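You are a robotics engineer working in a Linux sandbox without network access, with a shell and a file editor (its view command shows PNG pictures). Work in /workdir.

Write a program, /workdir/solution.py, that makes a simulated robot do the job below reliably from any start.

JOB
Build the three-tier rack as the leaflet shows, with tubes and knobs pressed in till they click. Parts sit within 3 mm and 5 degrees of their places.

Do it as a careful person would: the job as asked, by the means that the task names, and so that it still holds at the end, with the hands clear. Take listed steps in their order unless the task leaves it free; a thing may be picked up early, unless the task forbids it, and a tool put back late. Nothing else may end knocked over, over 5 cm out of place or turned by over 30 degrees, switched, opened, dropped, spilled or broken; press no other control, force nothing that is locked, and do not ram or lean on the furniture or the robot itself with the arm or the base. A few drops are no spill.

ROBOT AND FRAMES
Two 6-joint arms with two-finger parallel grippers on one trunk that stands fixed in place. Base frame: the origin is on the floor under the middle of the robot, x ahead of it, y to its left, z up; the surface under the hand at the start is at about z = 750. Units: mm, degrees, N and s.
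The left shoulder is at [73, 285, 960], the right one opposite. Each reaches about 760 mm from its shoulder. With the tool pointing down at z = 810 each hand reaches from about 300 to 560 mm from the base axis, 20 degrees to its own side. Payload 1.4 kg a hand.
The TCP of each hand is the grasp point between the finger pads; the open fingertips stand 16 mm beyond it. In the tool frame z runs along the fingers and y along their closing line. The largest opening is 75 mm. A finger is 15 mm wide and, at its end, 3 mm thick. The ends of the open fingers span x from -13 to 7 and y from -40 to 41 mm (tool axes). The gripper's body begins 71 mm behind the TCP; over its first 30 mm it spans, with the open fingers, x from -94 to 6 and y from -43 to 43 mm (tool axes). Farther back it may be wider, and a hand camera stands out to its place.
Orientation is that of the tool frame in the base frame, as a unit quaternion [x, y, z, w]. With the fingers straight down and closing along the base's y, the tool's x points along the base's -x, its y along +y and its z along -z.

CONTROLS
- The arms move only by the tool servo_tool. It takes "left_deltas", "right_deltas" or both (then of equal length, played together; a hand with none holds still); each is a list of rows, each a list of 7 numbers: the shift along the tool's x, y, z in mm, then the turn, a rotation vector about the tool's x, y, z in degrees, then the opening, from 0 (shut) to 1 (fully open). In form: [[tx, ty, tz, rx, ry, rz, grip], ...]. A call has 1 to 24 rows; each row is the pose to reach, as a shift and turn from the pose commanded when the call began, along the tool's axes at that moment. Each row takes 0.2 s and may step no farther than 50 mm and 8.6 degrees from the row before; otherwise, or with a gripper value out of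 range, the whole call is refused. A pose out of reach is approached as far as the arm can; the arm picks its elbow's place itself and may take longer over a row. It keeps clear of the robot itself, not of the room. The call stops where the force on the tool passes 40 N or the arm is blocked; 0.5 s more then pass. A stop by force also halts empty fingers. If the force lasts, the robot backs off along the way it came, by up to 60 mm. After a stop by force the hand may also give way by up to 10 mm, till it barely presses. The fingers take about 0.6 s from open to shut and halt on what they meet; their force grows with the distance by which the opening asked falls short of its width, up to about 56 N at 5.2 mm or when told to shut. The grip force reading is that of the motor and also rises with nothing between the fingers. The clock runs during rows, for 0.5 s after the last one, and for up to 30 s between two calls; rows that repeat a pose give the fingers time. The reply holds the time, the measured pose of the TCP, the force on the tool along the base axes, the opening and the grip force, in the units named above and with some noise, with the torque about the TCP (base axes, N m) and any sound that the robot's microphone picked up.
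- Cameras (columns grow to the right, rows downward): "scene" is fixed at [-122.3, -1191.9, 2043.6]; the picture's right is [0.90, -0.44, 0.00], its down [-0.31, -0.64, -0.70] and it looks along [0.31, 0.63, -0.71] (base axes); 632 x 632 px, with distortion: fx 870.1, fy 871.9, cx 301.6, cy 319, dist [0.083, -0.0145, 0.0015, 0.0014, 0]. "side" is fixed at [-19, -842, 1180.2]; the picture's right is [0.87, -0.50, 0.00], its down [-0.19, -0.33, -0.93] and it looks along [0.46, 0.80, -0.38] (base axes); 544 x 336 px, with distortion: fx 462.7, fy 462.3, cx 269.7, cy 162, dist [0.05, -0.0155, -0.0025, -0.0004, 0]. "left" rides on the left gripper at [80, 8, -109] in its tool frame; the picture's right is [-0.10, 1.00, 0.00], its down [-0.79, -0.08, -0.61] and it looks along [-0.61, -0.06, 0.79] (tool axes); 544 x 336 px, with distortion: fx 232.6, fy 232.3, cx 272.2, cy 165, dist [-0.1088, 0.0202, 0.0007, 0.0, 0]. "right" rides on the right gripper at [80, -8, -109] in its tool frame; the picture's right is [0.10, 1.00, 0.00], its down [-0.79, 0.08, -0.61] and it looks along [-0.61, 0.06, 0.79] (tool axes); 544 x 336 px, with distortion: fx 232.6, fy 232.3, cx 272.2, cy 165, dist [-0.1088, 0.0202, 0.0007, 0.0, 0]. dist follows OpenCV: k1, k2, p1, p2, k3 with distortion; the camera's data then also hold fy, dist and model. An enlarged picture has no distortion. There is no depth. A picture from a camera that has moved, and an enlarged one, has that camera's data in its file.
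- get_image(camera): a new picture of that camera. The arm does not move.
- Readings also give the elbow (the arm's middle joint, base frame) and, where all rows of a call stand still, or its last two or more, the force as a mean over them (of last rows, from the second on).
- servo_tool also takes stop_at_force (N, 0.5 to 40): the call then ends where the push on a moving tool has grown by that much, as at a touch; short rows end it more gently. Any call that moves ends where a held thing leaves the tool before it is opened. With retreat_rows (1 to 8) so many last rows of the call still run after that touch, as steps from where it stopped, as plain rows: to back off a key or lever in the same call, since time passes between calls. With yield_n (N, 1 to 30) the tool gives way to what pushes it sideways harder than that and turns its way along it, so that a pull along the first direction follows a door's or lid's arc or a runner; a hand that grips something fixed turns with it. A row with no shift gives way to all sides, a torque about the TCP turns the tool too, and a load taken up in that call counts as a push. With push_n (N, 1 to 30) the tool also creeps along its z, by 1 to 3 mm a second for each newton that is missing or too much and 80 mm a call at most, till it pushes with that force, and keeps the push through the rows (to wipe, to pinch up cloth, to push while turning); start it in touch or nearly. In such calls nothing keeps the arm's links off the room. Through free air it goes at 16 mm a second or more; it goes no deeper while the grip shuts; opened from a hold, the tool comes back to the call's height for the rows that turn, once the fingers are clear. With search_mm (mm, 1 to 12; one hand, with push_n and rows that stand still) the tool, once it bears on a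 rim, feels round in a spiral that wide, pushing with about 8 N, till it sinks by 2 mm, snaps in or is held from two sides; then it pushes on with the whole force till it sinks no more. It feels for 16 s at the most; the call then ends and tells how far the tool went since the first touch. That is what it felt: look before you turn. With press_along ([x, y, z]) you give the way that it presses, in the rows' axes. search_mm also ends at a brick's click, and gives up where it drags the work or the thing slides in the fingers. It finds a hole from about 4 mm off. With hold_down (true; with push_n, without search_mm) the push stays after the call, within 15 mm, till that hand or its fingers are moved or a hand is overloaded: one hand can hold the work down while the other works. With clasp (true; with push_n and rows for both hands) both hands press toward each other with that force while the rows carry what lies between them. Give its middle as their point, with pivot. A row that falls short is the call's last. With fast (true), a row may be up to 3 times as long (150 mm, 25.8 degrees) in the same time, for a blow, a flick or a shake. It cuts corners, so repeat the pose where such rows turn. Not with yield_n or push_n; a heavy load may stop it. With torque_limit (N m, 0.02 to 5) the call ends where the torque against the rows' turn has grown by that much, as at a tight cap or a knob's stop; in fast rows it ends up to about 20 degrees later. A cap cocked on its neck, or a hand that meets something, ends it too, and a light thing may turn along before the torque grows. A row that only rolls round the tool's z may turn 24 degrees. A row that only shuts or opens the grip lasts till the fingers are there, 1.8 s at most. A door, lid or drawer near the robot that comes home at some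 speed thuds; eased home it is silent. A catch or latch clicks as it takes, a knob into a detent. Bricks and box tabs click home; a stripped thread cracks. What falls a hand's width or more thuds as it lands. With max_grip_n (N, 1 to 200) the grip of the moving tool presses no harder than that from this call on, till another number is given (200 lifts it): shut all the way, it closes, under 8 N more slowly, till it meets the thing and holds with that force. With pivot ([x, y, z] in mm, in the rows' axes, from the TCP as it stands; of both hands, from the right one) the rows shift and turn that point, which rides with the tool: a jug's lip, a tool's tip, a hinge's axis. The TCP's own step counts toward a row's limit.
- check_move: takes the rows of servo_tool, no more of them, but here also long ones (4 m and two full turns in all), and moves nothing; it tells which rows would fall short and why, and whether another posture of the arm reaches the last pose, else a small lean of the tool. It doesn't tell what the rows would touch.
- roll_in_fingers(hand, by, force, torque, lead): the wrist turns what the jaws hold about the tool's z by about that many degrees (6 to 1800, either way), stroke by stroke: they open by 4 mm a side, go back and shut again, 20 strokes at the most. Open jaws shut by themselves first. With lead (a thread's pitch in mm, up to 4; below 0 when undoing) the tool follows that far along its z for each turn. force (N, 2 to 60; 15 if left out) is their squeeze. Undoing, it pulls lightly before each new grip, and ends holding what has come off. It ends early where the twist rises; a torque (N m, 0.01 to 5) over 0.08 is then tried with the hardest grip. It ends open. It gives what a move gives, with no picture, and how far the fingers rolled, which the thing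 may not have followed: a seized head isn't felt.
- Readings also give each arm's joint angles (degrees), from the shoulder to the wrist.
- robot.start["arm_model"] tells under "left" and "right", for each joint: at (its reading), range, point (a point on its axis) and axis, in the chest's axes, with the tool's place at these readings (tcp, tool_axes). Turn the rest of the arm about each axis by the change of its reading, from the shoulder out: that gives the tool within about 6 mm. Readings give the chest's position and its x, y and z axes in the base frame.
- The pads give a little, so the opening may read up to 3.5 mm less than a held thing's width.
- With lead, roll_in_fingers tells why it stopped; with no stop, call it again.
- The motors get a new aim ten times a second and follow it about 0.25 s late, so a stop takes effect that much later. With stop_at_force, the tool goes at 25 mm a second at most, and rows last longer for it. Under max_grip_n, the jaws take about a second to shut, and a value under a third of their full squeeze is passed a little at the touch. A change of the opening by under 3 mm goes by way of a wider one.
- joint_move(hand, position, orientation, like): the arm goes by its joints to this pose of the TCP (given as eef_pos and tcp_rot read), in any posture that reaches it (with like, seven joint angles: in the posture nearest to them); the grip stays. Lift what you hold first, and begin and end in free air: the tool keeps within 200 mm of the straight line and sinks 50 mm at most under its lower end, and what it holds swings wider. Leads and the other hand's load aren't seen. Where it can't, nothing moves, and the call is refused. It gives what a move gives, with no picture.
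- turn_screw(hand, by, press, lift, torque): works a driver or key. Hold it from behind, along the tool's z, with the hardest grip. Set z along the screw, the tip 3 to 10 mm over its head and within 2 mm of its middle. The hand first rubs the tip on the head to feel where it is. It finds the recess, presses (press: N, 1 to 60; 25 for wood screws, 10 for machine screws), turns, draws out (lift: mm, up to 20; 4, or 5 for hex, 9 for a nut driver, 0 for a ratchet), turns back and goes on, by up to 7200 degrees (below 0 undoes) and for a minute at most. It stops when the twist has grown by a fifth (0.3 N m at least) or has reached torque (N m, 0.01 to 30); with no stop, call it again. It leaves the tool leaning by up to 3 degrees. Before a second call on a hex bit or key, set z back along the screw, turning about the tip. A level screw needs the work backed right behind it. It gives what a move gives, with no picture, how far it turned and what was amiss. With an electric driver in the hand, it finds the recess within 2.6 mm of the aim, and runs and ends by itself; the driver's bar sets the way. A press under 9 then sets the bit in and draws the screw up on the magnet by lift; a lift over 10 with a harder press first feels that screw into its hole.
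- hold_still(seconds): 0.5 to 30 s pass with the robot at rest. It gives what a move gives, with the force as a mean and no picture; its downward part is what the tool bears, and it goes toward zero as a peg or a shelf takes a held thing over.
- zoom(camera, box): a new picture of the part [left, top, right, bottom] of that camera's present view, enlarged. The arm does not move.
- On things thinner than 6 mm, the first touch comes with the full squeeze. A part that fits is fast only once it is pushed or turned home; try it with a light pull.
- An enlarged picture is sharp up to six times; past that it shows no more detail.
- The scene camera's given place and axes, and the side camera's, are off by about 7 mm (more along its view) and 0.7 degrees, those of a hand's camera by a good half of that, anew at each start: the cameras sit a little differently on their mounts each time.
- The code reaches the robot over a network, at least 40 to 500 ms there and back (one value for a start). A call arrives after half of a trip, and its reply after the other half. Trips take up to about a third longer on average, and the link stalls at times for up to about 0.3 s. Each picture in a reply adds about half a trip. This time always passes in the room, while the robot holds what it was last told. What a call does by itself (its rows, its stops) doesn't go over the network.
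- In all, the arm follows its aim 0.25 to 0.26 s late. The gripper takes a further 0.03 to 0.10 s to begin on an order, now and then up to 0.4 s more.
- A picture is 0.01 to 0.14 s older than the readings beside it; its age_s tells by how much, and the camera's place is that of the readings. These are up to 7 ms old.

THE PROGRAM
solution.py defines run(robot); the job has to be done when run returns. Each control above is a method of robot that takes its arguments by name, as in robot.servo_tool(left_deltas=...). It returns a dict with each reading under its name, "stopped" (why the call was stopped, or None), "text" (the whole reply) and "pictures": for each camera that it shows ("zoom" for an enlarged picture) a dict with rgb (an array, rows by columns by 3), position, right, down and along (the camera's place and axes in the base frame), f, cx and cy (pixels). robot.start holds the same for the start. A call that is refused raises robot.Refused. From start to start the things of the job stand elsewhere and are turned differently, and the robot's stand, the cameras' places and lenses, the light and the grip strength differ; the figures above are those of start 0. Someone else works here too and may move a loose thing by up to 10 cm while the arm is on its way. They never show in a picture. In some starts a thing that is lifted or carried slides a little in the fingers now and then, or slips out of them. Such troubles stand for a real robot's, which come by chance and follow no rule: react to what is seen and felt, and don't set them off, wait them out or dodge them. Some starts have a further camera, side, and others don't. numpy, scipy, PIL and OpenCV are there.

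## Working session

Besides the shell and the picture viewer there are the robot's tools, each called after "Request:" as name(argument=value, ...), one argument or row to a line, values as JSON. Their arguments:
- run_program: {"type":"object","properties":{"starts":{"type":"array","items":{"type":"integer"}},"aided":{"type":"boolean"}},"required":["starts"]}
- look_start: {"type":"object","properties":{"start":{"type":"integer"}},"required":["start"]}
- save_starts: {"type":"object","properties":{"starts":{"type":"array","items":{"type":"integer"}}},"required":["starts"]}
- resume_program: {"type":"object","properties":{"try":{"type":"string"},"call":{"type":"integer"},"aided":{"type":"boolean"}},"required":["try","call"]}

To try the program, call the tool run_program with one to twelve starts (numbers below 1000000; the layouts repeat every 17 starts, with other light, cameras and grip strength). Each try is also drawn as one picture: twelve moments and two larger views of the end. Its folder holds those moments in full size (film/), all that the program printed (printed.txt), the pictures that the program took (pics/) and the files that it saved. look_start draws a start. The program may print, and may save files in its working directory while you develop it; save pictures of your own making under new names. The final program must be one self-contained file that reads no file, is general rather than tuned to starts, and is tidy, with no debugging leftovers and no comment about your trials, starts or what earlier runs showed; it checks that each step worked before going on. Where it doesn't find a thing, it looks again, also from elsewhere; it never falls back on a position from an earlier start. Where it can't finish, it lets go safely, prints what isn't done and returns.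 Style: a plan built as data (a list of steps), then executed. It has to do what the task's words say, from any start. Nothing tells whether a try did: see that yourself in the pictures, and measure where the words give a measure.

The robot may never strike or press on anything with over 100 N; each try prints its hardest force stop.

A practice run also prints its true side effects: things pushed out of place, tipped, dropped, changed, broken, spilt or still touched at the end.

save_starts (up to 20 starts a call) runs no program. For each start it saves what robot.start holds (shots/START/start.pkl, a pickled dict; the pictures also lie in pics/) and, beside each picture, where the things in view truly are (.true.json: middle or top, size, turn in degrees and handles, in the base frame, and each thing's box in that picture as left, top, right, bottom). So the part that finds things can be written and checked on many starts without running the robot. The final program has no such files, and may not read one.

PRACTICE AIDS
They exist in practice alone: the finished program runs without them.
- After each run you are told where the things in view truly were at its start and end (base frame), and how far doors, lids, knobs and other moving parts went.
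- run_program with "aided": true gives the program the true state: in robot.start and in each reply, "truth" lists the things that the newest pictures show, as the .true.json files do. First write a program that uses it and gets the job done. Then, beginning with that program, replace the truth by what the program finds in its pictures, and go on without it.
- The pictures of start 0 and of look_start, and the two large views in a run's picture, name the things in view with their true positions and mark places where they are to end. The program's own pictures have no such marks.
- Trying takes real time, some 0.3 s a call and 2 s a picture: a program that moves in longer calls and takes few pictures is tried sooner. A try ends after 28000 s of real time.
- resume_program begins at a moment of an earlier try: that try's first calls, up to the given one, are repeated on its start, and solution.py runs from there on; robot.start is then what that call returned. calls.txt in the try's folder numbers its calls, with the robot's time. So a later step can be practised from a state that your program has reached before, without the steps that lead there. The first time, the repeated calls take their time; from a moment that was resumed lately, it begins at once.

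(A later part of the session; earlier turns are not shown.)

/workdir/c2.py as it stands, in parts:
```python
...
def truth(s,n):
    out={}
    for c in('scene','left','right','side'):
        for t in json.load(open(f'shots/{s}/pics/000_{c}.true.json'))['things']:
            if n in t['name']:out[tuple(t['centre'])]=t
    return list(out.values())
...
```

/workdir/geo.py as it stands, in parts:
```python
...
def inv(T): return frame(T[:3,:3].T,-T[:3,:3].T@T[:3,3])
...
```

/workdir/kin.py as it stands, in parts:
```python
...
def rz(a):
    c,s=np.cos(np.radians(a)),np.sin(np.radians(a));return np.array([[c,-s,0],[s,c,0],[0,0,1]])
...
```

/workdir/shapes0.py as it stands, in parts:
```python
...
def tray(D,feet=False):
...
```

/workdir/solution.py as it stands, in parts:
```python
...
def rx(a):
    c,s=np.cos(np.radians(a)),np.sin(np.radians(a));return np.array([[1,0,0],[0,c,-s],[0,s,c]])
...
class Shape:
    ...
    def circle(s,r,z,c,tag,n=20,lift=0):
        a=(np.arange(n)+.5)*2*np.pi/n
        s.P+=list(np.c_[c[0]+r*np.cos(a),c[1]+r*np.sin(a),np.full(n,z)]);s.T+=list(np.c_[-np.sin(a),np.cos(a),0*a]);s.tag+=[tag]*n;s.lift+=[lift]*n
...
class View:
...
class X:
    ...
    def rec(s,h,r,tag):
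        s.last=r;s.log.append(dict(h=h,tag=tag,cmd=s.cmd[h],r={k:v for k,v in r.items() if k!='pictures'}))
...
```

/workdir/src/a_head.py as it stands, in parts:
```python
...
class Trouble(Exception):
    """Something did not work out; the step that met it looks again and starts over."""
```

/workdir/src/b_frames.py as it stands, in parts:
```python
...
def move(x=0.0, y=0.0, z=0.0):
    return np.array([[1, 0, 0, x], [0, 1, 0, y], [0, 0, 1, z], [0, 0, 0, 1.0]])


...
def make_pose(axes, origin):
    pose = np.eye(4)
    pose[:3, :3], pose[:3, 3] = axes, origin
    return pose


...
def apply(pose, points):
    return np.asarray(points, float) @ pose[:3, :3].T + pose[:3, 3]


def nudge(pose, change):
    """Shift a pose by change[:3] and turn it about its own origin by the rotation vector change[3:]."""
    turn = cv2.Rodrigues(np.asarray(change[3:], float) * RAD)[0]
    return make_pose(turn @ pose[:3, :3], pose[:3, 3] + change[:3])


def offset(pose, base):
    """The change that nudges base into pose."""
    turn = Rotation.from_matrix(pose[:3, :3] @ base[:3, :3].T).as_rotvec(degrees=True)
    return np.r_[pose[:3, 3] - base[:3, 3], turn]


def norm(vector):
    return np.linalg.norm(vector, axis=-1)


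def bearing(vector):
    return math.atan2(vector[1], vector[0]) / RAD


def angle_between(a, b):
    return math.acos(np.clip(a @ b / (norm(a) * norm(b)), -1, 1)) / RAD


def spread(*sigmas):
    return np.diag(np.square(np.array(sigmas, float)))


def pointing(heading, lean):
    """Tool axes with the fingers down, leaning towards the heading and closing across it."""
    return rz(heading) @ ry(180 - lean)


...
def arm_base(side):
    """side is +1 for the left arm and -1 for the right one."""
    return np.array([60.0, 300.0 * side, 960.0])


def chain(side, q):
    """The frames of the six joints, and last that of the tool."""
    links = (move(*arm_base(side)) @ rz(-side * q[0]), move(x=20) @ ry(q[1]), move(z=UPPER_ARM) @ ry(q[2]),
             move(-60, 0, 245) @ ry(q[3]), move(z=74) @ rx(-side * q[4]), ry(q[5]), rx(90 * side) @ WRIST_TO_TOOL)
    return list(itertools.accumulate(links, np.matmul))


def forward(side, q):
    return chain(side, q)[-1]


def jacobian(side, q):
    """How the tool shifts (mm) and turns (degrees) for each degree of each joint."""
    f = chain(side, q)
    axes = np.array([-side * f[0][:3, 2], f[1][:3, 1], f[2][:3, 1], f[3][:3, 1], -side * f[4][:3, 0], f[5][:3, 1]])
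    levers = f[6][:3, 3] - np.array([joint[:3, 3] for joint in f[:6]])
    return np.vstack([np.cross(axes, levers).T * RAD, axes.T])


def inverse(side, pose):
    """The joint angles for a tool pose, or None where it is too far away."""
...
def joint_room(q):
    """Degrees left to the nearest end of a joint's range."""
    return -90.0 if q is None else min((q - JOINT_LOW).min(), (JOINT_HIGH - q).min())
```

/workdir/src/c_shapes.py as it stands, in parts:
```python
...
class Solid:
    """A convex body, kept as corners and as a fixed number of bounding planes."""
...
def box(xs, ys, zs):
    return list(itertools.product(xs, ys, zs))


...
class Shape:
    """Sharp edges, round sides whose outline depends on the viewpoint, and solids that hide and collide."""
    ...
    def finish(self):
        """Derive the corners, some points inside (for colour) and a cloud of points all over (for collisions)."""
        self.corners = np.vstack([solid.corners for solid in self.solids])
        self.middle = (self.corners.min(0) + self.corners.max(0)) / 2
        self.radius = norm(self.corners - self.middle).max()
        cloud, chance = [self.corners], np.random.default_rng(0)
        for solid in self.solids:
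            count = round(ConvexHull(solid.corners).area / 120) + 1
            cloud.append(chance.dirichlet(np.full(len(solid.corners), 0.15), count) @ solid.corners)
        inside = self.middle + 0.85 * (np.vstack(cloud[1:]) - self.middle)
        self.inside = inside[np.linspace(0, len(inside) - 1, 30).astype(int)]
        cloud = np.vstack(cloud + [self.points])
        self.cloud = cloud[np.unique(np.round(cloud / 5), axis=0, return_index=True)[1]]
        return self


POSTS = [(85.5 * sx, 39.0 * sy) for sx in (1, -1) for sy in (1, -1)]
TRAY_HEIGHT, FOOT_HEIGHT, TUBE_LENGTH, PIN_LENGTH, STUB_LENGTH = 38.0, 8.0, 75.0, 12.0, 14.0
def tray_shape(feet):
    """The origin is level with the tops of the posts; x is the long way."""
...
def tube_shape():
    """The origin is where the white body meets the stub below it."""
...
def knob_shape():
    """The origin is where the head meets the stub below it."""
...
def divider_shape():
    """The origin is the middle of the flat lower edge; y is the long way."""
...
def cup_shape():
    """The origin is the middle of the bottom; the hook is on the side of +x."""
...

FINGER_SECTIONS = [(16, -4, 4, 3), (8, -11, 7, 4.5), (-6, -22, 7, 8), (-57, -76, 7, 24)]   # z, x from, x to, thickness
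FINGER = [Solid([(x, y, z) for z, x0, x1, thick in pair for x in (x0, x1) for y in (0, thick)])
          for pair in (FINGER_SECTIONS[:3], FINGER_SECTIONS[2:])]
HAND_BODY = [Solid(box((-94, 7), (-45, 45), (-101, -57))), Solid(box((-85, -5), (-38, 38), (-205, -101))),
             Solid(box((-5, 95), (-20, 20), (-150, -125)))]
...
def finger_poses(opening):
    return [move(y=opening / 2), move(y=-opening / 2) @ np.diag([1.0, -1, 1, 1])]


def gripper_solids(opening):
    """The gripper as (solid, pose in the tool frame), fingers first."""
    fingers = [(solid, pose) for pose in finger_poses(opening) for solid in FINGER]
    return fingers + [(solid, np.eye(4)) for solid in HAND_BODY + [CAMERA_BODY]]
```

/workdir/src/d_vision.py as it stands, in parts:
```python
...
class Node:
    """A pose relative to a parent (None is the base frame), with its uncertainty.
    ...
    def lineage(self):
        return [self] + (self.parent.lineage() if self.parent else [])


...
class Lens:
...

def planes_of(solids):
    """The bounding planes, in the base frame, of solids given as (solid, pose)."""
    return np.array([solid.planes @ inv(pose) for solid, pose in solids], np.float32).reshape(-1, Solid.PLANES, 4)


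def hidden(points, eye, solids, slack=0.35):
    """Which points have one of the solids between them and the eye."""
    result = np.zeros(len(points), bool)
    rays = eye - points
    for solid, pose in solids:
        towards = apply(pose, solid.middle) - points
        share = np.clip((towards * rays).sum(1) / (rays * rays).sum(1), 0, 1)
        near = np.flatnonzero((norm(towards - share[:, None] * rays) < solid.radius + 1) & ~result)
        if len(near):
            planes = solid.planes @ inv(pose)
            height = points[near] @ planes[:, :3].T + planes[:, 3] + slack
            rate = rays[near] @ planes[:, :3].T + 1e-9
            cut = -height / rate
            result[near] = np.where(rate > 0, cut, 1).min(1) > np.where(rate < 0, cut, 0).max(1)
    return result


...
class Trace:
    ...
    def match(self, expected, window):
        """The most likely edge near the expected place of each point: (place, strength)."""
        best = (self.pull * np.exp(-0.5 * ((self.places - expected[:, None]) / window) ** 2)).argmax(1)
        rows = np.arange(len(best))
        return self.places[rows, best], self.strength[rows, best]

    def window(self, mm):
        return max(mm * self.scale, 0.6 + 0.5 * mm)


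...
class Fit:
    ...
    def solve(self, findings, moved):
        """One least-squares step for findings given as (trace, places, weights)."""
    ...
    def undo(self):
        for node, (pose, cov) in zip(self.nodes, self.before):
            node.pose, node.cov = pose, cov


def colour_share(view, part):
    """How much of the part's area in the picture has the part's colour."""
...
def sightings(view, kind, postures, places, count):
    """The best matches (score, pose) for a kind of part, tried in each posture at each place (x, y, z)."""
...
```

```bash
cd /workdir && python3 - <<'EOF'
s=open('src/c_shapes.py').read()
a=s.index('FINGER_SECTIONS');b=s.index('HAND_BODY')
s=s[:a]+'''FINGER = [Solid([(x, y, z) for x, z, thickness in corners for y in (0, thickness)]) for corners in (
    [(6.5, 12.8, 2.5), (-7, 15.6, 2.5), (-32, -16, 6.3), (7.7, -16, 6.3)],
    [(-32, -16, 6.3), (7.7, -16, 6.3), (-76, -64, 26), (8, -64, 26)])]
'''+s[b:]
s=s.replace("HAND_BODY = [Solid(box((-94, 7), (-45, 45), (-101, -57)))","HAND_BODY = [Solid(box((-94, 7), (-45, 45), (-101, -62)))")
s=s.replace('''def gripper_solids''','''def fingers_shape(opening):
    """The outline of the fingers as their own camera sees them."""
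    shape = Shape(2)
    for pose in finger_poses(opening):
        shape.line(apply(pose, [(8, 21.5, -52.6), (7.7, 6.2, -15.6), (6.5, 2, 12.8), (6.5, 0, 12.8),
                                (-7, 0, 15.6), (-36.5, 0.75, -22)]))
    return shape


def gripper_solids''')
s=s.replace('''        cloud, chance =''','''        self.bounds = Solid(box(*zip(self.corners.min(0), self.corners.max(0))))
        cloud, chance =''')
open('src/c_shapes.py','w').write(s)
s=open('src/d_vision.py').read()
a=s.index('def planes_of');b=s.index('def hidden')
open('src/d_vision.py','w').write(s[:a]+s[b:])
EOF
cat > src/c_tkinds.py <<'EOF'
# ---------------------------------------------------------------- the kinds of part, how to grasp them, and the plan

Colour = namedtuple("Colour", "tint leeway shade")      # log(red / green), log(blue / green); lightness against the table
Grasp = namedtuple("Grasp", "pose width opening cost")  # the tool in the part's frame; the part's width; opening to come with
Step = namedtuple("Step", "leaflet kind tier")

LEANS = (12, 22, 30, 37, 44)
TIER = TRAY_HEIGHT + TUBE_LENGTH
TABLE_COLOUR = Colour((0, 0), (0.13, 0.15), (0.5, 9))


def pinch(point, heading, lean, width, opening, reach=8.0, cost=0.0):
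    """A grasp that has this point of the part between the pads, so far beyond the TCP."""
    pose = move(*point) @ pointing(heading, lean) @ move(z=-reach)
    return Grasp(pose, width, opening, cost + ((lean - 22) / 16) ** 2)


def tray_grasps():
    walls = [((73.5 * s, y, -20), 90) for s in (1, -1) for y in (0, 14, -14)]
    walls += [((x, 53.5 * s, -20), 0) for s in (1, -1) for x in (32, -32, 50, -50)]
    return [pinch(point, heading + turn, lean, 3, 24, cost=(math.hypot(*point[:2]) - 60) / 40 + abs(point[1] * heading) / 2500)
            for point, heading in walls for turn in (0, 180) for lean in LEANS]


def divider_grasps():
    return [pinch((0, 0, 31), heading, lean, 4, 22) for heading in (90, -90) for lean in LEANS]


def tube_grasps():
    return [pinch((0, 0, 54), heading, lean, 14, 34, reach=3) for heading in range(0, 360, 20) for lean in LEANS]


def knob_grasps():
    return [pinch((0, 0, 10), heading, lean, 18, opening, cost=(36 - opening) / 8)
            for heading in range(0, 360, 20) for lean in LEANS for opening in (36, 28)]


def cup_grasps():
    walls = [((-18.75, 0, 31), 90), ((-6, 21.75, 31), 0), ((-6, -21.75, 31), 0)]
    return [pinch(point, heading + turn, lean, 2.5, 20) for point, heading in walls for turn in (0, 180) for lean in LEANS]


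class Kind:
    """What is known of one kind of part.

    period: the turn about its z after which it looks the same (0 if round).
    stand: the height of its origin over what it stands on.
    seats: its places in the frame of its tier's tray.
    entry, depth, leeway: the points that enter first, how far they go in, and how far off they may be in x and y.
    """

    def __init__(self, name, shape, colour, count, grasps, period, stand, weight, seats, entry, depth, leeway,
                 clicks=False, cell=5, shortlist=700):
        self.name, self.shape, self.colour, self.count, self.grasps = name, shape, colour, count, grasps
        self.period, self.stand, self.weight, self.seats = period, stand, weight, seats
        self.entry, self.depth, self.leeway, self.clicks = np.array(entry, float), depth, np.array(leeway), clicks
        self.cell, self.shortlist = cell, shortlist

    def twins(self):
        """The turns about its z that leave it the same."""
        return [rz(angle) for angle in range(0, 360, self.period or 15)]

    def standing(self):
        step = int(np.clip(600 / self.shape.radius, 6, 15))
        return [move(z=self.stand) @ rz(angle) for angle in range(0, self.period or 1, step)]


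def tray_kind(name, colour, feet=False):
    return Kind(name, tray_shape(feet), colour, 1, tray_grasps(), 180, TRAY_HEIGHT + FOOT_HEIGHT * feet, 1.0,
                [move(z=TIER)], [(*post, -TRAY_HEIGHT) for post in POSTS], PIN_LENGTH, (1.3, 1.3), cell=7, shortlist=350)


GREEN = tray_kind("green tray", Colour((-0.28, -0.17), (0.2, 0.16), (0.2, 9)), feet=True)
PINK = tray_kind("pink tray", Colour((0.52, 0.14), (0.3, 0.16), (0.2, 9)))
CREAM = tray_kind("cream tray", Colour((0.04, -0.2), (0.09, 0.14), (0.4, 9)))
TRAYS = [GREEN, PINK, CREAM]
DIVIDER = Kind("divider", divider_shape(), Colour((0.22, -1.3), (0.2, 0.65), (0.2, 9)), 3, divider_grasps(), 180, 0.0, 0.2,
               [move(z=3 - TRAY_HEIGHT)], [(0, 49, 0), (0, -49, 0)], 31.6, (0.7, 1.8), cell=4)
TUBE = Kind("tube", tube_shape(), Colour((0, 0), (0.14, 0.16), (0.55, 9)), 8, tube_grasps(), 0, STUB_LENGTH + 4, 0.2,
            [move(*post) for post in POSTS], [(0, 0, -STUB_LENGTH)], STUB_LENGTH, (1.0, 1.0), True, 4, 30000)
KNOB = Kind("knob", knob_shape(), Colour((-0.02, 0.05), (0.16, 0.2), (0.1, 0.75)), 4, knob_grasps(), 0, STUB_LENGTH, 0.1,
            [move(*post) for post in POSTS], [(0, 0, -STUB_LENGTH)], STUB_LENGTH, (1.0, 1.0), True, 3, 30000)
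CUP = Kind("cup", cup_shape(), Colour((-0.45, 0.38), (0.35, 0.28), (0.05, 9)), 2, cup_grasps(), 360, 0.0, 0.25,
           [rz(angle) @ move(-96.2, 0, -45.3) for angle in (0, 180)], [(26.6, 16, 33.2), (26.6, -16, 33.2)], 12.1, (1.0, 1.5),
           cell=4, shortlist=300)
KINDS = [*TRAYS, CUP, DIVIDER, TUBE, KNOB]

PLAN = [
    Step(1, GREEN, 0),
    Step(2, DIVIDER, 0), *[Step(2, TUBE, 0)] * 4,
    Step(3, PINK, 0),
    Step(4, DIVIDER, 1), *[Step(4, TUBE, 1)] * 4,
    Step(5, CREAM, 1),
    Step(6, DIVIDER, 2), *[Step(6, KNOB, 2)] * 4,
    *[Step(7, CUP, 2)] * 2,
]   # tier counts the tray that the part goes onto


EOF
cat > src/e_arm.py <<'EOF'
# ---------------------------------------------------------------- moving an arm

FULL_OPENING = 75.0
STIFFNESS = np.array([80, 80, 80, 10, 10, 10.0])          # N m / rad
FRICTION_LAG = np.array([0.27, 0.7, 0.4, 0.5, 0.43, 0.33])  # degrees by which a moving joint trails its command
RUN_UP = np.array([1.0, 1.5, 1.2, 1.4, 1.4, 1.4])
JOINT_DOUBT = spread(0.2, 0.1, 0.1, 0.15, 0.15, 0.15)
BIAS_DOUBT = np.array([0.7, 0.7, 0.7, 2.5, 2.5, 2.5])


def camera_pose(picture):
    left, _, right = np.linalg.svd(np.array([picture["right"], picture["down"], picture["along"]]).T)
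    return make_pose(left @ right, picture["position"])


class Slipped(Trouble):
    """The hand no longer holds its part."""


class Arm:
    """One arm. Joint angles and poses are the true ones; bias is what the readings lack."""

    def __init__(self, robot, name):
        self.robot, self.name, self.side = robot, name, 1 if name == "left" else -1
        self.bias, self.calibrated = np.zeros(6), False
        self.correction = np.eye(4)             # what the last look found amiss in this posture
        self.way, self.trim = np.ones(6), np.zeros(6)
        self.hand, self.held, self.heard = Node(np.eye(4), None), None, False
        self.grip, self.cast = FULL_OPENING, None
        picture = robot.start["pictures"].get(name) or robot.get_image(camera=name)["pictures"][name]
        self.lens = Lens(picture)
        self.read(robot.start)
        self.nominal_mount = self.mount = inv(self.hand.pose) @ camera_pose(picture)
        self.aim, self.command = self.q, None

    # ---- readings

    def read(self, reply):
        """Take the joint angles from a reply; its pose of the tool makes them finer."""
        angles = np.delete(np.array(reply[self.name + "_joint angles"], float), 2)
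        pose = make_pose(Rotation.from_quat(reply[self.name + "_tcp_rot"]).as_matrix(), reply[self.name + "_eef_pos"])
        rates = jacobian(self.side, angles)
        weighted = rates.T / np.array([0.1, 0.1, 0.1, 0.05, 0.05, 0.05]) ** 2
        error = offset(pose, forward(self.side, angles))
        self.opening = float(reply[self.name + "_opening"])
        self.note(angles + np.linalg.solve(weighted @ rates + np.eye(6) / 0.035 ** 2, weighted @ error))

    def note(self, reading):
        self.reading, self.q = reading, reading + self.bias
        rates = jacobian(self.side, self.q)
        doubt = JOINT_DOUBT if self.calibrated else spread(*BIAS_DOUBT)
        self.hand.pose = self.pose_at(self.q)
        self.hand.cov = rates @ doubt @ rates.T + spread(0.5, 0.5, 0.5, 0.1, 0.1, 0.1)

    def pose_at(self, q):
        return self.correction @ forward(self.side, q)

    def joints(self, pose):
        q = inverse(self.side, inv(self.correction) @ pose)
        if q is None or joint_room(q - self.bias) < -12 or joint_room(np.r_[q[:2], 90, q[3:]] - self.bias) < 0:
            raise Trouble(f"the {self.name} hand cannot reach that far")
        return q

    def trust_look(self):
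        self.correction = self.hand.pose @ inv(forward(self.side, self.q))

    def forget_look(self):
        self.correction, self.trim = np.eye(4), np.zeros(6)
        self.note(self.reading)

    def solids(self):
        return [(solid, self.hand.pose @ pose) for solid, pose in gripper_solids(self.opening)]

    def photograph(self, points=None):
        """A picture of the whole view, or enlarged on these points."""
        if points is None:
            picture = self.robot.get_image(camera=self.name)["pictures"][self.name]
        else:
            size = self.lens.size
            pixels = np.clip(self.lens.pixels(apply(inv(self.hand.pose @ self.mount), points)), 0, size)
            half = size / 2 * np.clip((np.ptp(pixels, axis=0) / size).max(), 1 / 5.5, 0.9)
            middle = np.clip((pixels.min(0) + pixels.max(0)) / 2, half, size - half)
            frame = [int(round(v)) for v in (*(middle - half), *(middle + half))]
            picture = self.robot.zoom(camera=self.name, box=frame)["pictures"]["zoom"]
        reading = inverse(self.side, camera_pose(picture) @ inv(self.nominal_mount))
        self.note(self.reading if reading is None else reading)
        return picture

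    # ---- commands

    def take_command(self):
        """Give the arm an absolute command where it stands, so that the next rows start from a known pose."""
        self.command, self.aim = self.reading, self.q
        pose = forward(self.side, self.command)
        self.read(self.robot.joint_move(hand=self.name, position=pose[:3, 3].tolist(),
                                        orientation=Rotation.from_matrix(pose[:3, :3]).as_quat().tolist(),
                                        like=np.insert(self.command, 2, 0).tolist()))

    def give(self, q, force, point):
        """How far the joints give when the tool exerts this force at this point."""
        wrench = np.r_[force, np.cross(point - self.pose_at(q)[:3, 3], force) * RAD]
        return jacobian(self.side, q).T @ wrench / (1000 * STIFFNESS * RAD ** 2)

    def command_for(self, q):
        command = q - self.bias + FRICTION_LAG * self.way + self.trim
        if self.held:
            middle = apply(self.pose_at(q) @ self.held.pose, self.held.shape.middle)
            command += self.give(q, self.held.kind.weight * UP, middle)
        return command

    def send(self, commands):
        """Play joint commands, one a row, as calls of servo_tool."""
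        if self.command is None:
            self.take_command()
        commands = list(commands)
        while commands:
            base, rows, last = inv(forward(self.side, self.command)), [], self.command
            while commands and len(rows) < 24:
                row = offset(base @ forward(self.side, commands[0]), np.eye(4))
                step = row - (rows[-1] if rows else 0)
                if norm(row[3:]) > 120:
                    break
                if norm(step[:3]) > 48 or norm(step[3:]) > 8.2:
                    commands.insert(0, (last + commands[0]) / 2)
                else:
                    rows.append(row)
                    last = commands.pop(0)
            if not rows:
                commands.insert(0, (last + commands[0]) / 2)
                continue
            grip = min(1.0, self.grip / FULL_OPENING)
            reply = self.robot.servo_tool(**{self.name + "_deltas": [[*row.tolist(), grip] for row in rows]})
            self.command = last
            self.read(reply)
            self.heard |= "snap" in str(reply.get("heard"))
            if reply["stopped"]:
                self.command, self.aim = None, self.q
                raise (Slipped if self.held and "left the" in reply["stopped"] else Trouble)(reply["stopped"])

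    def follow(self, path, pace=40.0, hold=0):
        """Go through joint postures at about pace mm a row, easing in and out, and ahead of the joints' friction."""
        path = np.array([self.aim, *path])
        lengths = [max(norm(d[:3]) / pace, norm(d[3:]) / min(7, pace / 2), 1e-6)
                   for a, b in zip(path, path[1:]) for d in [jacobian(self.side, (a + b) / 2) @ (b - a)]]
        marks = np.r_[0, np.cumsum(lengths)]
        count = math.ceil(marks[-1]) + (2 if marks[-1] > 1.5 else 0)
        speeds = np.minimum(np.minimum(np.arange(1, count + 1) / 2, np.arange(count, 0, -1) / 3), 1)
        commands, turned_at = [], path[0].copy()
        for mark in np.cumsum(speeds) / speeds.sum() * marks[-1]:
            q = np.array([np.interp(mark, marks, column) for column in path.T])
            turned_at = np.where((q - turned_at) * self.way > 0, q, turned_at)
            self.way = np.where((q - turned_at) * self.way < -0.12, -self.way, self.way)
            commands.append(self.command_for(q))
        self.send(commands + commands[-1:] * hold)
        self.aim = path[-1]

    def line(self, start, end):
        change = offset(end, start)
        count = math.ceil(norm(change[:3]) / 15 + 1e-6)
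        return [self.joints(nudge(start, change * k / count)) for k in range(1, count + 1)]

    def slide(self, *poses, pace=12.0):
        """Go to each pose in a straight line."""
        poses = [self.pose_at(self.aim), *poses]
        self.follow([q for a, b in zip(poses, poses[1:]) for q in self.line(a, b)], pace)

    def miss(self):
        """From where the tool is to where it was sent."""
        return offset(self.pose_at(self.aim), self.hand.pose)

    def settle(self, tolerance):
        """Work off what friction and sag have left."""
        for _ in range(3):
            if norm(self.miss()[:3]) < tolerance:
                return
            error = self.aim - self.q
            off = np.abs(error) > 0.1
            same = np.sign(error) == self.way
            self.trim += np.where(off & same, error, np.where(off, 0.3 * error, 0))
            self.way = np.where(off, np.sign(error), self.way)
            self.send([self.command_for(self.aim)] * 2)

    def run_up(self, pose, rise=12.0):
        """Come to a pose from above, each joint always from the same side, which makes friction repeat."""
        q = self.joints(pose)
        back = self.joints(move(z=rise) @ pose) - q
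        back[[0, 4, 5]] = -1e-3
        start = q + np.sign(back) * np.maximum(np.abs(back), RUN_UP * min(1, rise / 12))
        self.follow([self.joints(move(z=rise / 2) @ self.pose_at(self.aim)), start, start], 14)
        self.follow([q], 5)
        self.trim += 0.7 * np.clip(self.aim - self.q, -1.5, 1.5)

    def push(self, force, point):
        """Press at a point where the tool stands, winding up each joint by just what it will give."""
        command = self.reading + self.give(self.q, force, point)
        self.send(np.linspace(self.command, command, 5)[[1, 2, 3, 4, 4]])

    def relax(self):
        """Stay where the tool is and take the force off."""
        self.aim = self.q
        if self.command is None:
            self.take_command()
        self.send(np.linspace(self.command, self.reading, 4)[1:])

    def set_grip(self, opening):
        self.grip = opening
        if self.command is None:
            self.take_command()
        self.send([self.command] * 2)


EOF
```

```text
(no output)
```

```bash
cd /workdir && python3 - <<'EOF'
s=open('src/c_tkinds.py').read()
s=s.replace("clicks=False, cell=5, shortlist=700):","clicks=False, cell=5, shortlist=700, wobble=1.0, aside=0.0):")
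s=s.replace("self.cell, self.shortlist = cell, shortlist","self.cell, self.shortlist, self.wobble, self.aside = cell, shortlist, wobble, aside")
s=s.replace("cell=7, shortlist=350)","cell=7, shortlist=350,\n                wobble=2.5)").replace("cell=4, shortlist=300)","cell=4, shortlist=300, wobble=6.0, aside=24.0)")
open('src/c_tkinds.py','w').write(s)
EOF
cat > src/f_room.py <<'EOF'
# ---------------------------------------------------------------- keeping clear of things

HAND_SPHERES = np.array([(-44, 0, -125, 50), (-44, 0, -80, 68), (-20, 0, -40, 50), (0, 0, 0, 28), (45, 0, -135, 25),
                         (92, 0, -124, 30)], float)
TUCKED = [(240, 1000, 25), (330, 1060, 32), (330, 1130, 45), (420, 1110, 45)]   # out from the arm's base, height, lean
ROOMY = 18.0


def posture(side, inward, out, height, lean):
    """Joint angles with the tool in the arm's own plane, which is turned inward by so many degrees."""
    heading = -side * inward
    return inverse(side, move(*(arm_base(side)[:2] + out * rz(heading)[:2, 0]), height) @ pointing(heading, lean))


def arm_spheres(side, q):
    """Spheres (x, y, z, radius) round the links, and round the hand."""
    frames = chain(side, q)
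    shoulder, elbow, wrist, roll = (frame[:3, 3] for frame in frames[1:5])
    centres = np.vstack([np.linspace(shoulder, elbow, 4), np.linspace(elbow, wrist, 5)[1:], roll])
    return (np.c_[centres, [55] * 7 + [60, 68]],
            np.c_[apply(frames[-1], HAND_SPHERES[:, :3]), HAND_SPHERES[:, 3]])


def sphere_gap(some, others):
    return (norm(some[:, None, :3] - others[None, :, :3]) - some[:, None, 3] - others[None, :, 3]).min()


def solid_gap(solid, points):
    """A lower bound of the distance from each point to the solid."""
    return (points @ solid.planes[:, :3].T + solid.planes[:, 3]).max(1)


def fence_gap(points):
    """Distance to the leaflet and the furniture behind the work, and to the robot's own stand."""
    x, z = points[:, 0], points[:, 2]
    return min((0.9 * (690 + 0.5 * (z - TABLE) - x)).min(), np.maximum(x - 115, z - 1010).min())


class Room:
    """Obstacles as a cloud of points over a floor, and the spheres of an arm that stands by."""

    def __init__(self, cloud, floor, bystander=None):
        self.cloud, self.floor, self.bystander = cloud, floor, bystander

    def clearance(self, arm, q, opening, load=None):
        """The least distance of the hand from anything; load is (shape, pose in the tool frame)."""
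        tool = arm.pose_at(q)
        pieces = gripper_solids(opening)
        corners = apply(tool, np.vstack([apply(pose, solid.corners) for solid, pose in pieces]))
        gaps = [40.0, fence_gap(corners), corners[:, 2].min() - self.floor]
        links, hand = arm_spheres(arm.side, q)
        if load:
            pieces.append((load[0].bounds, load[1]))
            corners = apply(tool @ load[1], load[0].corners)
            gaps += [corners[:, 2].min() - self.floor, np.maximum(corners[:, 0] - 115, corners[:, 2] - 1010).min()]
        if self.bystander is not None:
            gaps.append(sphere_gap(np.vstack([links, hand]), self.bystander) - 10)
            if load:
                centres = apply(inv(tool @ load[1]), self.bystander[:, :3])
                gaps.append((solid_gap(load[0].bounds, centres) - self.bystander[:, 3]).min() - 10)
        local = apply(inv(tool), self.cloud)
        local = local[(local * local).sum(1) < 270 ** 2]
        for solid, pose in pieces:
            rays = local - apply(pose, solid.middle)
            near = local[(rays * rays).sum(1) < (solid.radius + 30) ** 2]
            if len(near):
                gaps.append(solid_gap(solid, apply(inv(pose), near)).min())
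        tall = self.cloud[self.cloud[:, 2] > links[5:, 2].min() - 100][::3]
        if len(tall):
            gaps.append(sphere_gap(links[5:], np.c_[tall, np.zeros(len(tall))]))
        return min(gaps)

    def route(self, arm, goal, opening, load):
        """The shortest clear way to a posture by a few raised or drawn-in ones, or None."""
        def span(a, b):
            change = jacobian(arm.side, (a + b) / 2) @ (b - a)
            return norm(change[:3]) + 2.5 * norm(change[3:])

        ends = [arm.aim, goal]
        tight = [self.clearance(arm, q, opening, load) for q in ends]

        def clear(q):
            need = min([ROOMY] + [gap - 2 + 0.15 * span(q, end) for gap, end in zip(tight, ends)])
            return self.clearance(arm, q, opening, load) >= need

        stops = []
        for q in ends:
            stops += [inverse(arm.side, move(z=rise) @ forward(arm.side, q)) for rise in (35, 80, 130)]
            stops += [np.r_[q[0], posture(arm.side, 0, *tuck)[1:4], wrist] for tuck in TUCKED for wrist in (q[4:], (90, 0))]
        stops = ends + [q for q in stops if joint_room(q) > 2 and clear(q)]
        cost = np.array([[span(a, b) + 25 for b in stops] for a in stops])
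        checked = set()
        while True:
            ways = {0: (0.0, [0])}
            for _, (i, j) in itertools.product(range(4), np.argwhere(np.isfinite(cost))):
                if i in ways and ways[i][0] + cost[i, j] < ways.get(j, (np.inf,))[0]:
                    ways[j] = (ways[i][0] + cost[i, j], ways[i][1] + [j])
            if 1 not in ways:
                return None
            way = ways[1][1]
            for i, j in set(zip(way, way[1:])) - checked:
                if all(clear(q) for q in np.linspace(stops[i], stops[j], int(cost[i, j] / 18) + 2)[1:-1]):
                    checked.add((i, j))
                else:
                    cost[i, j] = cost[j, i] = np.inf
            if set(zip(way, way[1:])) <= checked:
                return [stops[i] for i in way[1:]]


def strain(q):
    """How awkward a posture is; infinite where it can't be taken."""
    room = joint_room(q)
    if room < 5:
        return math.inf
    return ((q[4] - 90) / 40) ** 2 + (q[5] / 75) ** 2 + (max(0, 16 - room) / 9) ** 2


EOF
cat > src/g_bench.py <<'EOF'
# ---------------------------------------------------------------- the bench: what stands where, and looking for it

LOOSE_DRIFT = spread(2, 2, 1, 0.3, 0.3, 1.2)
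RACK_DRIFT = spread(1.5, 1.5, 0.4, 0.15, 0.15, 0.8)
HELD_DRIFT = spread(1.5, 0.3, 1.5, 0.5, 1.2, 0.5)
SEATED_DOUBT = spread(0.4, 0.4, 0.4, 0.3, 0.3, 0.3)
SURVEY = [(45, 250, 985, -3), (45, 420, 985, 18), (-5, 420, 985, 18), (-10, 250, 985, -3)]   # inward, out, height, lean
PARKED = (-15, 240, 1000, 25)
GOOD_FIT = 0.5


class Part(Node):
    def __init__(self, kind, pose):
        super().__init__(pose, spread(7, 7, 5, kind.wobble, kind.wobble, 5), LOOSE_DRIFT)
        self.kind, self.shape = kind, kind.shape
        self.seat, self.failed_grasps = None, []

    def upright(self):
        return self.world()[2, 2] > 0.9

    def middle(self):
        return apply(self.world(), self.shape.middle)

    def corners(self, margin=0.0):
        corners = self.shape.bounds.corners
        return apply(self.world(), corners + margin * np.sign(corners - self.shape.middle))

    def bottom(self):
        return apply(self.world(), self.shape.corners)[:, 2].min()

    @property
    def sunk_to(self):
        """A tube that stands loose has its stub hidden in the block."""
        return self.pose[2, 3] - 1 if self.kind is TUBE and self.parent is None and self.upright() else -math.inf


def grid(xs, ys, cell, heights):
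    return np.array(np.meshgrid(np.arange(*xs, cell), np.arange(*ys, cell), heights), float).reshape(3, -1).T


class Bench:
    def __init__(self, robot):
        self.arms = [Arm(robot, "left"), Arm(robot, "right")]
        self.parts, self.fixtures, self.overviews = [], np.zeros((0, 3)), []
        self.floor = TABLE + 115    # nothing is known below this till the bench has been surveyed

    def other(self, arm):
        return self.arms[arm is self.arms[0]]

    def room(self, without=(), bystander=None, floor=None):
        clouds = [apply(p.world(), p.shape.cloud) for p in self.parts if p not in without]
        spheres = bystander and np.vstack(arm_spheres(bystander.side, bystander.q))
        return Room(np.vstack([self.fixtures, *clouds]), self.floor if floor is None else floor, spheres)

    # ---- getting about

    def travel(self, arm, goal):
        """Go to a posture by a clear way; the other arm is sent aside if it is in the way."""
        arm.forget_look()
        load = arm.held and (arm.held.shape, arm.held.pose)
        opening = arm.opening if arm.held else max(arm.opening, arm.grip)
        for last_try in (False, True):
            room = self.room([arm.held], self.other(arm))
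            in_the_way = Room(room.cloud[:0], 0, room.bystander).clearance(arm, goal, opening, load) < 10
            way = None if in_the_way and not last_try else room.route(arm, goal, opening, load)
            if way:
                return arm.follow(way, 30 if arm.held else 42)
            if last_try or norm(goal - posture(arm.side, *PARKED)) < 1:
                raise Trouble(f"there is no clear way for the {arm.name} hand")
            self.park(self.other(arm))

    def park(self, arm):
        goal = posture(arm.side, *PARKED)
        if np.abs(goal - arm.aim).max() > 1:
            self.travel(arm, goal)

    # ---- looking

    def view(self, arm, points=None):
        picture = arm.photograph(points)
        grippers = arm.solids() + self.other(arm).solids()
        view = View(picture, arm.hand, arm.mount, grippers, None if points is None else arm.cast)
        if points is None and arm.cast is None:
            arm.cast = view.cast
        return view

    def fit(self, views, parts, needed):
        """Fit the parts to the views, searching wider till the needed ones are recognised. Says whether they are."""
        movers = {part.lineage()[-1] if part.seat else part for part in parts}
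        for widen, rank in ((1, 0), (1, 1), (12, 0), (12, 1), (12, 2)):
            covs = {node: node.cov for node in movers}
            for node in movers:
                node.cov = node.cov + (widen - 1) * node.drift
            fit = Fit(views, parts, self.parts, rank)
            if all(fit.quality[part] > GOOD_FIT for part in needed):
                return True
            fit.undo()
            for node, cov in covs.items():
                node.cov = cov
        return False

    def discover(self, arm, view, kind, postures, places, count):
        """New parts of a kind in a whole view, each confirmed in an enlarged picture."""
        found = []
        for _, pose in sightings(view, kind, postures, places, 2 * count + 4):
            part = Part(kind, pose)
            known = [p for p in self.parts + found if p.kind is kind]
            if len(found) == count or any(norm(p.middle() - part.middle()) < min(kind.shape.radius, 30) for p in known):
                continue
            hand = arm.hand.pose, arm.hand.cov
            if Fit([view], [part], self.parts).quality[part] > 0.3 and colour_share(view, part) > 0.4:
                closer = self.view(arm, part.corners(14))
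                if (Fit([closer], [part], self.parts).quality[part] > GOOD_FIT and self.plausible(part)
                        and not any(norm(p.middle() - part.middle()) < 12 for p in known)):
                    found.append(part)
            arm.hand.pose, arm.hand.cov = hand
        return found

    def plausible(self, part):
        return -8 < part.bottom() - TABLE < 30 or not all(arm.calibrated for arm in self.arms)

    def missing(self, kind):
        return kind.count - sum(part.kind is kind for part in self.parts)

    def scan(self, arm, kinds, around=None):
        """Take one whole picture and note the parts in it that are still missing."""
        view = self.view(arm)
        x, y = view.pose()[:2, 3]
        xs, ys = (max(160, x - 450), min(700, x + 450)), (max(-560, y - 450), min(720, y + 450))
        for kind in kinds:
            if self.missing(kind):
                places = grid(xs, ys, kind.cell, [TABLE + 4])
                if around is not None:
                    places = places[norm(places[:, :2] - around[:2]) < 140]
                self.parts += self.discover(arm, view, kind, kind.standing(), places, self.missing(kind))
        view.hand, view.contours = Node(arm.hand.pose, arm.hand.cov), None
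        return view

    def search(self, kinds, arms=None, thorough=False):
        """Look from the survey postures till nothing of these kinds is missing."""
        for arm in arms or self.arms:
            for spot in SURVEY:
                if not thorough and not any(self.missing(kind) for kind in kinds):
                    return
                self.travel(arm, posture(arm.side, *spot))
                view = self.scan(arm, kinds)
                if thorough:
                    self.overviews.append(view)
            self.park(arm)

    def locate(self, arm, part):
        """Measure a loose part from where the hand is. If it has gone, look for it round about."""
        if self.fit([self.view(arm, part.corners(16))], [part], [part]):
            return part
        self.parts.remove(part)
        before = list(self.parts)
        self.scan(arm, [part.kind], part.middle())
        found = [p for p in self.parts if p not in before]
        if not found:
            raise Trouble(f"the {part.kind.name} is not where it was")
        return found[0]

    # ---- calibration

    def calibrate(self):
        """Find each camera's place from its own fingers, and the joints' bias from views of the green tray."""
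        for arm in self.arms:
            self.find_mount(arm, self.view(arm))
        self.park(self.arms[1])
        for _ in range(3):
            try:
                return self.find_bias()
            except Trouble as trouble:
                print("Calibrating again:", trouble)
                self.parts = []
        raise Trouble("the arms could not be calibrated")

    def find_mount(self, arm, view):
        fingers = Node(np.eye(4), spread(4, 4, 4, 0.3, 0.3, 0.3), parent=Node(np.eye(4), np.eye(6) * 1e-6))
        fingers.shape, fingers.sunk_to = fingers_shape(arm.opening), -math.inf
        view.hand, view.mount, view.grippers = fingers.parent, arm.nominal_mount, []
        if Fit([view], [fingers]).quality[fingers] > 0.6:
            arm.mount = inv(fingers.pose) @ arm.nominal_mount

    def varied_postures(self, arm, target, count):
        """Postures as unlike each other as may be, from which the camera sees the target clear of the fingers."""
        heading, sight = bearing(target - arm_base(arm.side)), (arm.mount @ rx(19))[:3, 2]
        choices = []
        for turn, lean, roll, distance in itertools.product((0, -25, 25, -50, 50), (15, 0, 30), (0, -20, 20), (300, 350)):
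            axes = pointing(heading + turn, lean) @ rx(roll)
            tool = move(*(target - apply(axes, arm.mount[:3, 3] + distance * sight))) @ axes
            q = inverse(arm.side, tool)
            if strain(q) < 3 and self.room().clearance(arm, q, FULL_OPENING) > ROOMY:
                choices.append(q)
        chosen = choices[:1]
        while len(chosen) < min(count, len(choices)):
            chosen.append(max(choices, key=lambda q: min(norm(q - other) for other in chosen)))
        return chosen[:1] + sorted(chosen[1:], key=lambda q: q[5])

    def find_bias(self):
        self.scan(self.arms[0], [GREEN])
        self.search([GREEN])
        if self.missing(GREEN):
            raise Trouble("the green tray is nowhere to be seen")
        sights = []
        for arm in self.arms:
            for number, q in enumerate(self.varied_postures(arm, self.parts[0].middle(), 6)):
                self.travel(arm, q)
                if number == 0:
                    self.find_mount(arm, self.view(arm, apply(arm.hand.pose, box((7,), (-55, 55), (-35, 25)))))
                self.parts[0].cov = spread(4, 4, 4, 2, 2, 2)
                tray = self.locate(arm, self.parts[0])
                sights.append((arm, arm.reading, inv(arm.hand.pose) @ tray.pose))
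                worst = self.solve_bias(sights, tray)
                if worst > 5:
                    raise Trouble("the views of the green tray disagree")
            self.park(arm)
        if min(sum(a is arm for a, _, _ in sights) for arm in self.arms) < 3:
            raise Trouble("too few views of the green tray")

    def solve_bias(self, sights, tray):
        """Set the biases so that all sights agree on one tray, level on the table. Gives the worst disagreement."""
        posts = [(*post, 0) for post in POSTS]

        def misfits(x):
            pose, result = nudge(tray.pose, x[12:]), []
            for arm, reading, seen in sights:
                world = forward(arm.side, reading + x[:12].reshape(2, 6)[self.arms.index(arm)]) @ seen
                twin = pose if world[:3, 0] @ pose[:3, 0] > 0 else pose @ rz(180)
                result.append(apply(world, posts) - apply(twin, posts))
            return np.array(result), apply(pose, posts)[:, 2] - TABLE - GREEN.stand

        def residuals(x):
            scatter, heights = misfits(x)
            return np.r_[scatter.ravel() / 1.2, np.arctan(heights / 2) * 5, x[:12] / np.tile(BIAS_DOUBT, 2), x[12:] / 100]

        x = least_squares(residuals, np.r_[self.arms[0].bias, self.arms[1].bias, np.zeros(6)], x_scale="jac").x
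        scatter = misfits(x)[0]
        tray.pose = nudge(tray.pose, x[12:])
        for arm, bias in zip(self.arms, x[:12].reshape(2, 6)):
            arm.aim, arm.bias = arm.aim + bias - arm.bias, bias
            arm.calibrated = sum(a is arm for a, _, _ in sights) >= 4
            arm.note(arm.reading)
        return norm(scatter).mean(1).max()

    # ---- the survey

    def survey(self):
        self.search(KINDS, thorough=True)
        self.floor = TABLE + 8
        stands = {TUBE: (box((-82, 24), (-28, 28), (0,)), 0), DIVIDER: (box((-20, 20), (-9, 9), (0,)), 11)}
        for part in self.parts:
            if part.kind in stands:
                corners, rise = stands[part.kind]
                xs, ys, _ = np.array(corners).T
                top = grid((xs.min(), xs.max() + 1), (ys.min(), ys.max() + 1), 6, [rise]) + part.pose[:3, 3]
                self.fixtures = np.vstack([self.fixtures, top])
        self.fixtures = self.fixtures[np.unique(np.round(self.fixtures[:, :2] / 6), axis=0, return_index=True)[1]]


EOF
cat > src/z_dev.py <<'EOF'
# ================================================================ DEV ONLY
import pickle as _pk, time as _tm, os as _os, traceback as _tb, sys as _sys
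np.set_printoptions(precision=1, suppress=True, linewidth=170, sign=' ')
class _D: log=None; n=0; calls=0; t=0; fits=0; truth={}; save=True; pics=[]
def L(*a):
    if _D.log is None:_D.log=open('log.txt','w')
    print(f'[{_D.calls} {_D.t:.0f}s]',*a,file=_D.log,flush=True)
class _Rec:
    def __init__(s,r):s._r=r;s.start=r.start;s.Refused=r.Refused;s._f=open('rec.pkl','wb');s._keep('start',{},r.start)
    def _keep(s,name,kw,rep):
        _D.t=rep.get('time_s',_D.t);d=dict(rep);d.pop('text',None)
        d['pictures']={k:{**p,'rgb':cv2.imencode('.png',p['rgb'])[1]} for k,p in (rep.get('pictures') or {}).items() if k in('left','right','zoom')}
        _pk.dump((name,kw,d),s._f);s._f.flush()
        for t in rep.get('truth') or []:_D.truth.setdefault(t['name'],[]).append(t)
    def __getattr__(s,name):
        def f(**kw):
            rep=getattr(s._r,name)(**kw);_D.calls+=1;s._keep(name,kw,rep)
            if rep.get('stopped') or rep.get('heard'):L(name,'STOP',rep.get('stopped'),'HEARD',rep.get('heard'))
            return rep
        return f
def draw_fit(f,name):
    ims=[]
    for v in f.views:
        im=(255*(np.clip(v.image[:,:,::-1],0,255)/255)**.6).astype(np.uint8).copy()
        for t in f.traces:
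            if t.view is v:
                e=t.rows@f.step;w=t.window(.6);pl,st=t.match(e,w/2)
                for u,ok in zip(t.pixels+t.normals*e[:,None],(abs(pl-e)<w)&(st>.4)):cv2.circle(im,tuple(np.round(u*16).astype(int)),12,(0,255,0) if ok else (0,0,255),-1,cv2.LINE_AA,4)
        ims.append(cv2.resize(im,(544,336)))
    cv2.imwrite(name,np.hstack(ims),[cv2.IMWRITE_JPEG_QUALITY,85])
_Fit=Fit.__init__
def _fit(s,views,parts,scenery=(),rank=0):
    t=_tm.process_time();_Fit(s,views,parts,scenery,rank);_D.fits+=1
    nm=lambda p:getattr(getattr(p,'kind',None),'name','fingers').split()[0]
    if views[0].lens.distortion is None or nm(parts[0])=='fingers':
        L(f'  fit{_D.fits} r{rank} {_tm.process_time()-t:.2f}s',*[f'{nm(p)} {s.quality[p]:.2f}'+str([f"{a/n:.2f}/{n}" for (v,q),(a,n) in s.shares.items() if q is p]).replace("'","") for p in parts],parts[0].world()[:3,3],f'col {colour_share(views[0],parts[0]):.2f}' if hasattr(parts[0],'kind') else '')
        if _D.save:draw_fit(s,f'f{_D.fits:03d}.jpg')
Fit.__init__=_fit
_sb=Bench.solve_bias
def _solve(s,sights,tray):
    w=_sb(s,sights,tray);L('bias',*[a.bias.round(2).tolist() for a in s.arms],f'worst {w:.2f}',tray.pose[:3,3]);return w
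Bench.solve_bias=_solve
def show_parts(b):
    for p in b.parts:
        T=p.world();L('part',p.kind.name,p.middle(),f'yaw {bearing(T[:3,0]):.1f} tilt {angle_between(T[:3,2],UP):.1f} bottom {p.bottom():.1f}')
_run=run
def run(robot):
    t=_tm.process_time()
    try:_run(_Rec(robot))
    except Exception:L(_tb.format_exc());print(_tb.format_exc()[-600:])
    import resource;print(f'calls {_D.calls} sim {_D.t:.0f}s cpu {_tm.process_time()-t:.0f}s mem {resource.getrusage(0).ru_maxrss//1024}')
EOF
cat > src/h_job.py <<'EOF'
def run(robot):
    b = Bench(robot)
    b.calibrate()
    b.survey()
    show_parts(b)
    print({k.name: b.missing(k) for k in KINDS if b.missing(k)})
EOF
cat > build.sh <<'EOF'
#!/bin/bash
# build.sh [final]
cd /workdir
if [ "$1" = final ]; then cat src/[a-y]_*.py > solution.py; else cat src/*.py > solution.py; fi
python3 -m py_compile solution.py
EOF
chmod +x build.sh; ./build.sh
cat > fake.py <<'EOF'
"""kinematic stand-in / replay for offline tests"""
import pickle,cv2,numpy as np
def load(run):
    out=[];f=open(run+'/rec.pkl','rb')
    while True:
        try:n,kw,d=pickle.load(f)
        except EOFError:return out
        out.append((n,kw,d))
def dec(d):
    d=dict(d);d['pictures']={k:{**p,'rgb':cv2.imdecode(p['rgb'],-1)} for k,p in d['pictures'].items()};return d
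class End(BaseException):pass
class Replay:
    Refused=KeyError
    def __init__(s,run,skip=False):s.rec=load(run);s.start=dec(s.rec[0][2]);s.i=0
    def __getattr__(s,name):
        def f(**kw):
            s.i+=1
            if s.i>=len(s.rec):raise End('end')
            n,k,d=s.rec[s.i]
            if n!=name:raise End(f'diverged at {s.i}: {name} vs {n}')
            return dec(d)
        return f
EOF
cat > t1.py <<'EOF'
from solution import *
import solution as S,pickle,json,time,os
S._D.save=False
for s in range(17):
    st=pickle.load(open(f'shots/{s}/start.pkl','rb'))
    class R:start=st
    b=Bench(R);a=b.arms[0];v=View(st['pictures']['left'],a.hand,a.mount,a.solids());t=time.time()
    b.find_mount(a,View(st['pictures']['left'],a.hand,a.mount));v.mount=a.mount
    out=[]
    for k in (GREEN,CREAM,CUP,DIVIDER):
        F=sightings(v,k,k.standing(),grid((160,700),(-450,600),k.cell,[754]),3)
        if F:
            p=Part(k,F[0][1]);f=Fit([v],[p]);out.append(f'{k.name[:3]} {F[0][0]:.2f} q{f.quality[p]:.2f} c{colour_share(v,p):.2f} {p.middle()[:2].round()}');f.undo()
    print(s,v.cast.round(2).tolist(),int(v.grey),*out,f'{time.time()-t:.1f}s')
g=np.array([500,-53,773.]);print([len(b.varied_postures(a,g,6)) for a in b.arms],[joint_room(posture(1,*x)).round() for x in SURVEY+[PARKED]+[(0,*t) for t in TUCKED]])
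t=time.time();print(b.room([],b.arms[0]).route(b.arms[1],posture(-1,*PARKED),75,None),time.time()-t)
EOF
python3 t1.py
```

```text
0 [0.019999999552965164, -0.10999999940395355] 91 gre 0.63 q0.42 c0.92 [493. -59.] cre 0.71 q0.46 c0.89 [ 404.  213.] cup 0.68 q0.43 c0.92 [ 353.   69.] div 0.77 q0.45 c0.92 [ 338. -430.] 3.7s
1 [-0.009999999776482582, -0.10000000149011612] 104 gre 0.63 q0.44 c0.88 [ 446.   83.] cre 0.57 q0.57 c0.82 [ 347.  348.] cup 0.45 q0.61 c0.91 [ 231.   49.] div 0.71 q0.66 c0.95 [287. -88.] 3.0s
2 [0.019999999552965164, -0.10000000149011612] 88 gre 0.53 q0.49 c0.90 [ 484.  166.] cre 0.61 q0.55 c0.85 [ 401.  395.] cup 0.77 q0.51 c0.87 [ 294.  260.] div 0.69 q0.30 c0.94 [ 336. -150.] 3.2s
3 [0.03999999910593033, -0.12999999523162842] 96 gre 0.69 q0.47 c0.93 [ 398. -105.] cre 0.67 q0.54 c0.84 [ 403.  232.] cup 0.78 q0.49 c0.93 [ 304.  213.] div 0.73 q0.48 c0.97 [ 341. -370.] 3.0s
4 [-0.009999999776482582, -0.07000000029802322] 95 gre 0.63 q0.43 c0.93 [499. -23.] cre 0.62 q0.47 c0.81 [ 411.  256.] cup 0.72 q0.44 c0.94 [ 357.   33.] div 0.73 q0.49 c0.96 [ 330. -321.] 3.0s
5 [-0.03999999910593033, -0.03999999910593033] 135 gre 0.66 q0.42 c0.94 [ 382.   35.] cre 0.61 q0.42 c0.00 [ 392.  337.] cup 0.73 q0.56 c0.00 [ 242.  274.] div 0.69 q0.43 c0.94 [ 377. -297.] 3.1s
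6 [0.019999999552965164, -0.12999999523162842] 104 gre 0.58 q0.43 c0.00 [ 470.   45.] cre 0.63 q0.51 c0.83 [ 361.  316.] cup 0.74 q0.63 c0.00 [ 526.  194.] div 0.75 q0.48 c0.98 [ 307. -209.] 2.8s
7 [0.009999999776482582, -0.05000000074505806] 124 gre 0.59 q0.43 c0.94 [528. -24.] cre 0.69 q0.46 c0.87 [ 334.  227.] cup 0.72 q0.62 c0.93 [ 331. -135.] div 0.75 q0.58 c0.95 [ 346. -358.] 2.8s
8 [-0.019999999552965164, -0.07000000029802322] 91 gre 0.65 q0.42 c0.95 [ 448.   33.] cre 0.64 q0.46 c0.81 [ 367.  295.] cup 0.71 q0.54 c0.94 [ 297.   89.] div 0.76 q0.49 c0.98 [ 297. -262.] 2.9s
9 [-0.009999999776482582, -0.07000000029802322] 92 gre 0.57 q0.38 c0.95 [ 548.    5.] cre 0.54 q0.46 c0.88 [ 347.  328.] cup 0.69 q0.54 c0.00 [386.  -5.] div 0.71 q0.45 c0.97 [ 353. -315.] 2.8s
10 [-0.009999999776482582, -0.10000000149011612] 92 gre 0.60 q0.45 c0.89 [ 405.    1.] cre 0.61 q0.00 c0.91 [ 391.  264.] cup 0.73 q0.76 c0.00 [ 262.  110.] div 0.68 q0.53 c0.91 [ 341. -206.] 2.8s
11 [0.019999999552965164, -0.07000000029802322] 101 gre 0.41 q0.30 c0.00 [421. -81.] cre 0.69 q0.54 c0.85 [ 391.  238.] cup 0.69 q0.67 c0.00 [ 258.   36.] div 0.72 q0.51 c0.98 [ 350. -346.] 3.2s
12 [-0.009999999776482582, 0.009999999776482582] 102 gre 0.58 q0.00 c0.00 [ 300.  110.] cre 0.55 q0.00 c0.00 [ 342.  404.] cup 0.65 q0.00 c0.00 [ 454.  215.] div 0.65 q0.00 c0.00 [ 284. -118.] 2.8s
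13 [0.009999999776482582, -0.009999999776482582] 127 gre 0.63 q0.42 c0.92 [362. -50.] cre 0.66 q0.54 c0.83 [ 384.  331.] cup 0.75 q0.58 c0.89 [ 278.   63.] div 0.72 q0.65 c0.96 [ 362. -272.] 2.8s
14 [0.009999999776482582, -0.009999999776482582] 99 gre 0.61 q0.00 c0.00 [ 475.   47.] cre 0.63 q0.00 c0.00 [ 342.  397.] cup 0.66 q0.00 c0.00 [ 278.  175.] div 0.68 q0.00 c0.00 [ 296. -198.] 3.0s
15 [-0.009999999776482582, -0.12999999523162842] 93 gre 0.58 q0.39 c0.92 [ 480.   42.] cre 0.63 q0.49 c0.89 [ 415.  337.] cup 0.70 q0.61 c0.81 [ 276.  250.] div 0.73 q0.53 c0.98 [ 356. -266.] 3.0s
16 [0.009999999776482582, -0.10000000149011612] 100 gre 0.58 q0.00 c0.00 [ 398.   26.] cre 0.58 q0.00 c0.00 [ 391.  320.] cup 0.70 q0.00 c0.00 [ 252.  381.] div 0.71 q0.00 c0.00 [ 372. -278.] 3.5s
[6, 6] [np.float64(9.0), np.float64(23.0), np.float64(23.0), np.float64(9.0), np.float64(30.0), np.float64(30.0), np.float64(29.0), np.float64(30.0), np.float64(36.0)]
[array([-15. , -20.5, 117.6,  57.8,  90. ,  -0. ])] 0.07399630546569824
```

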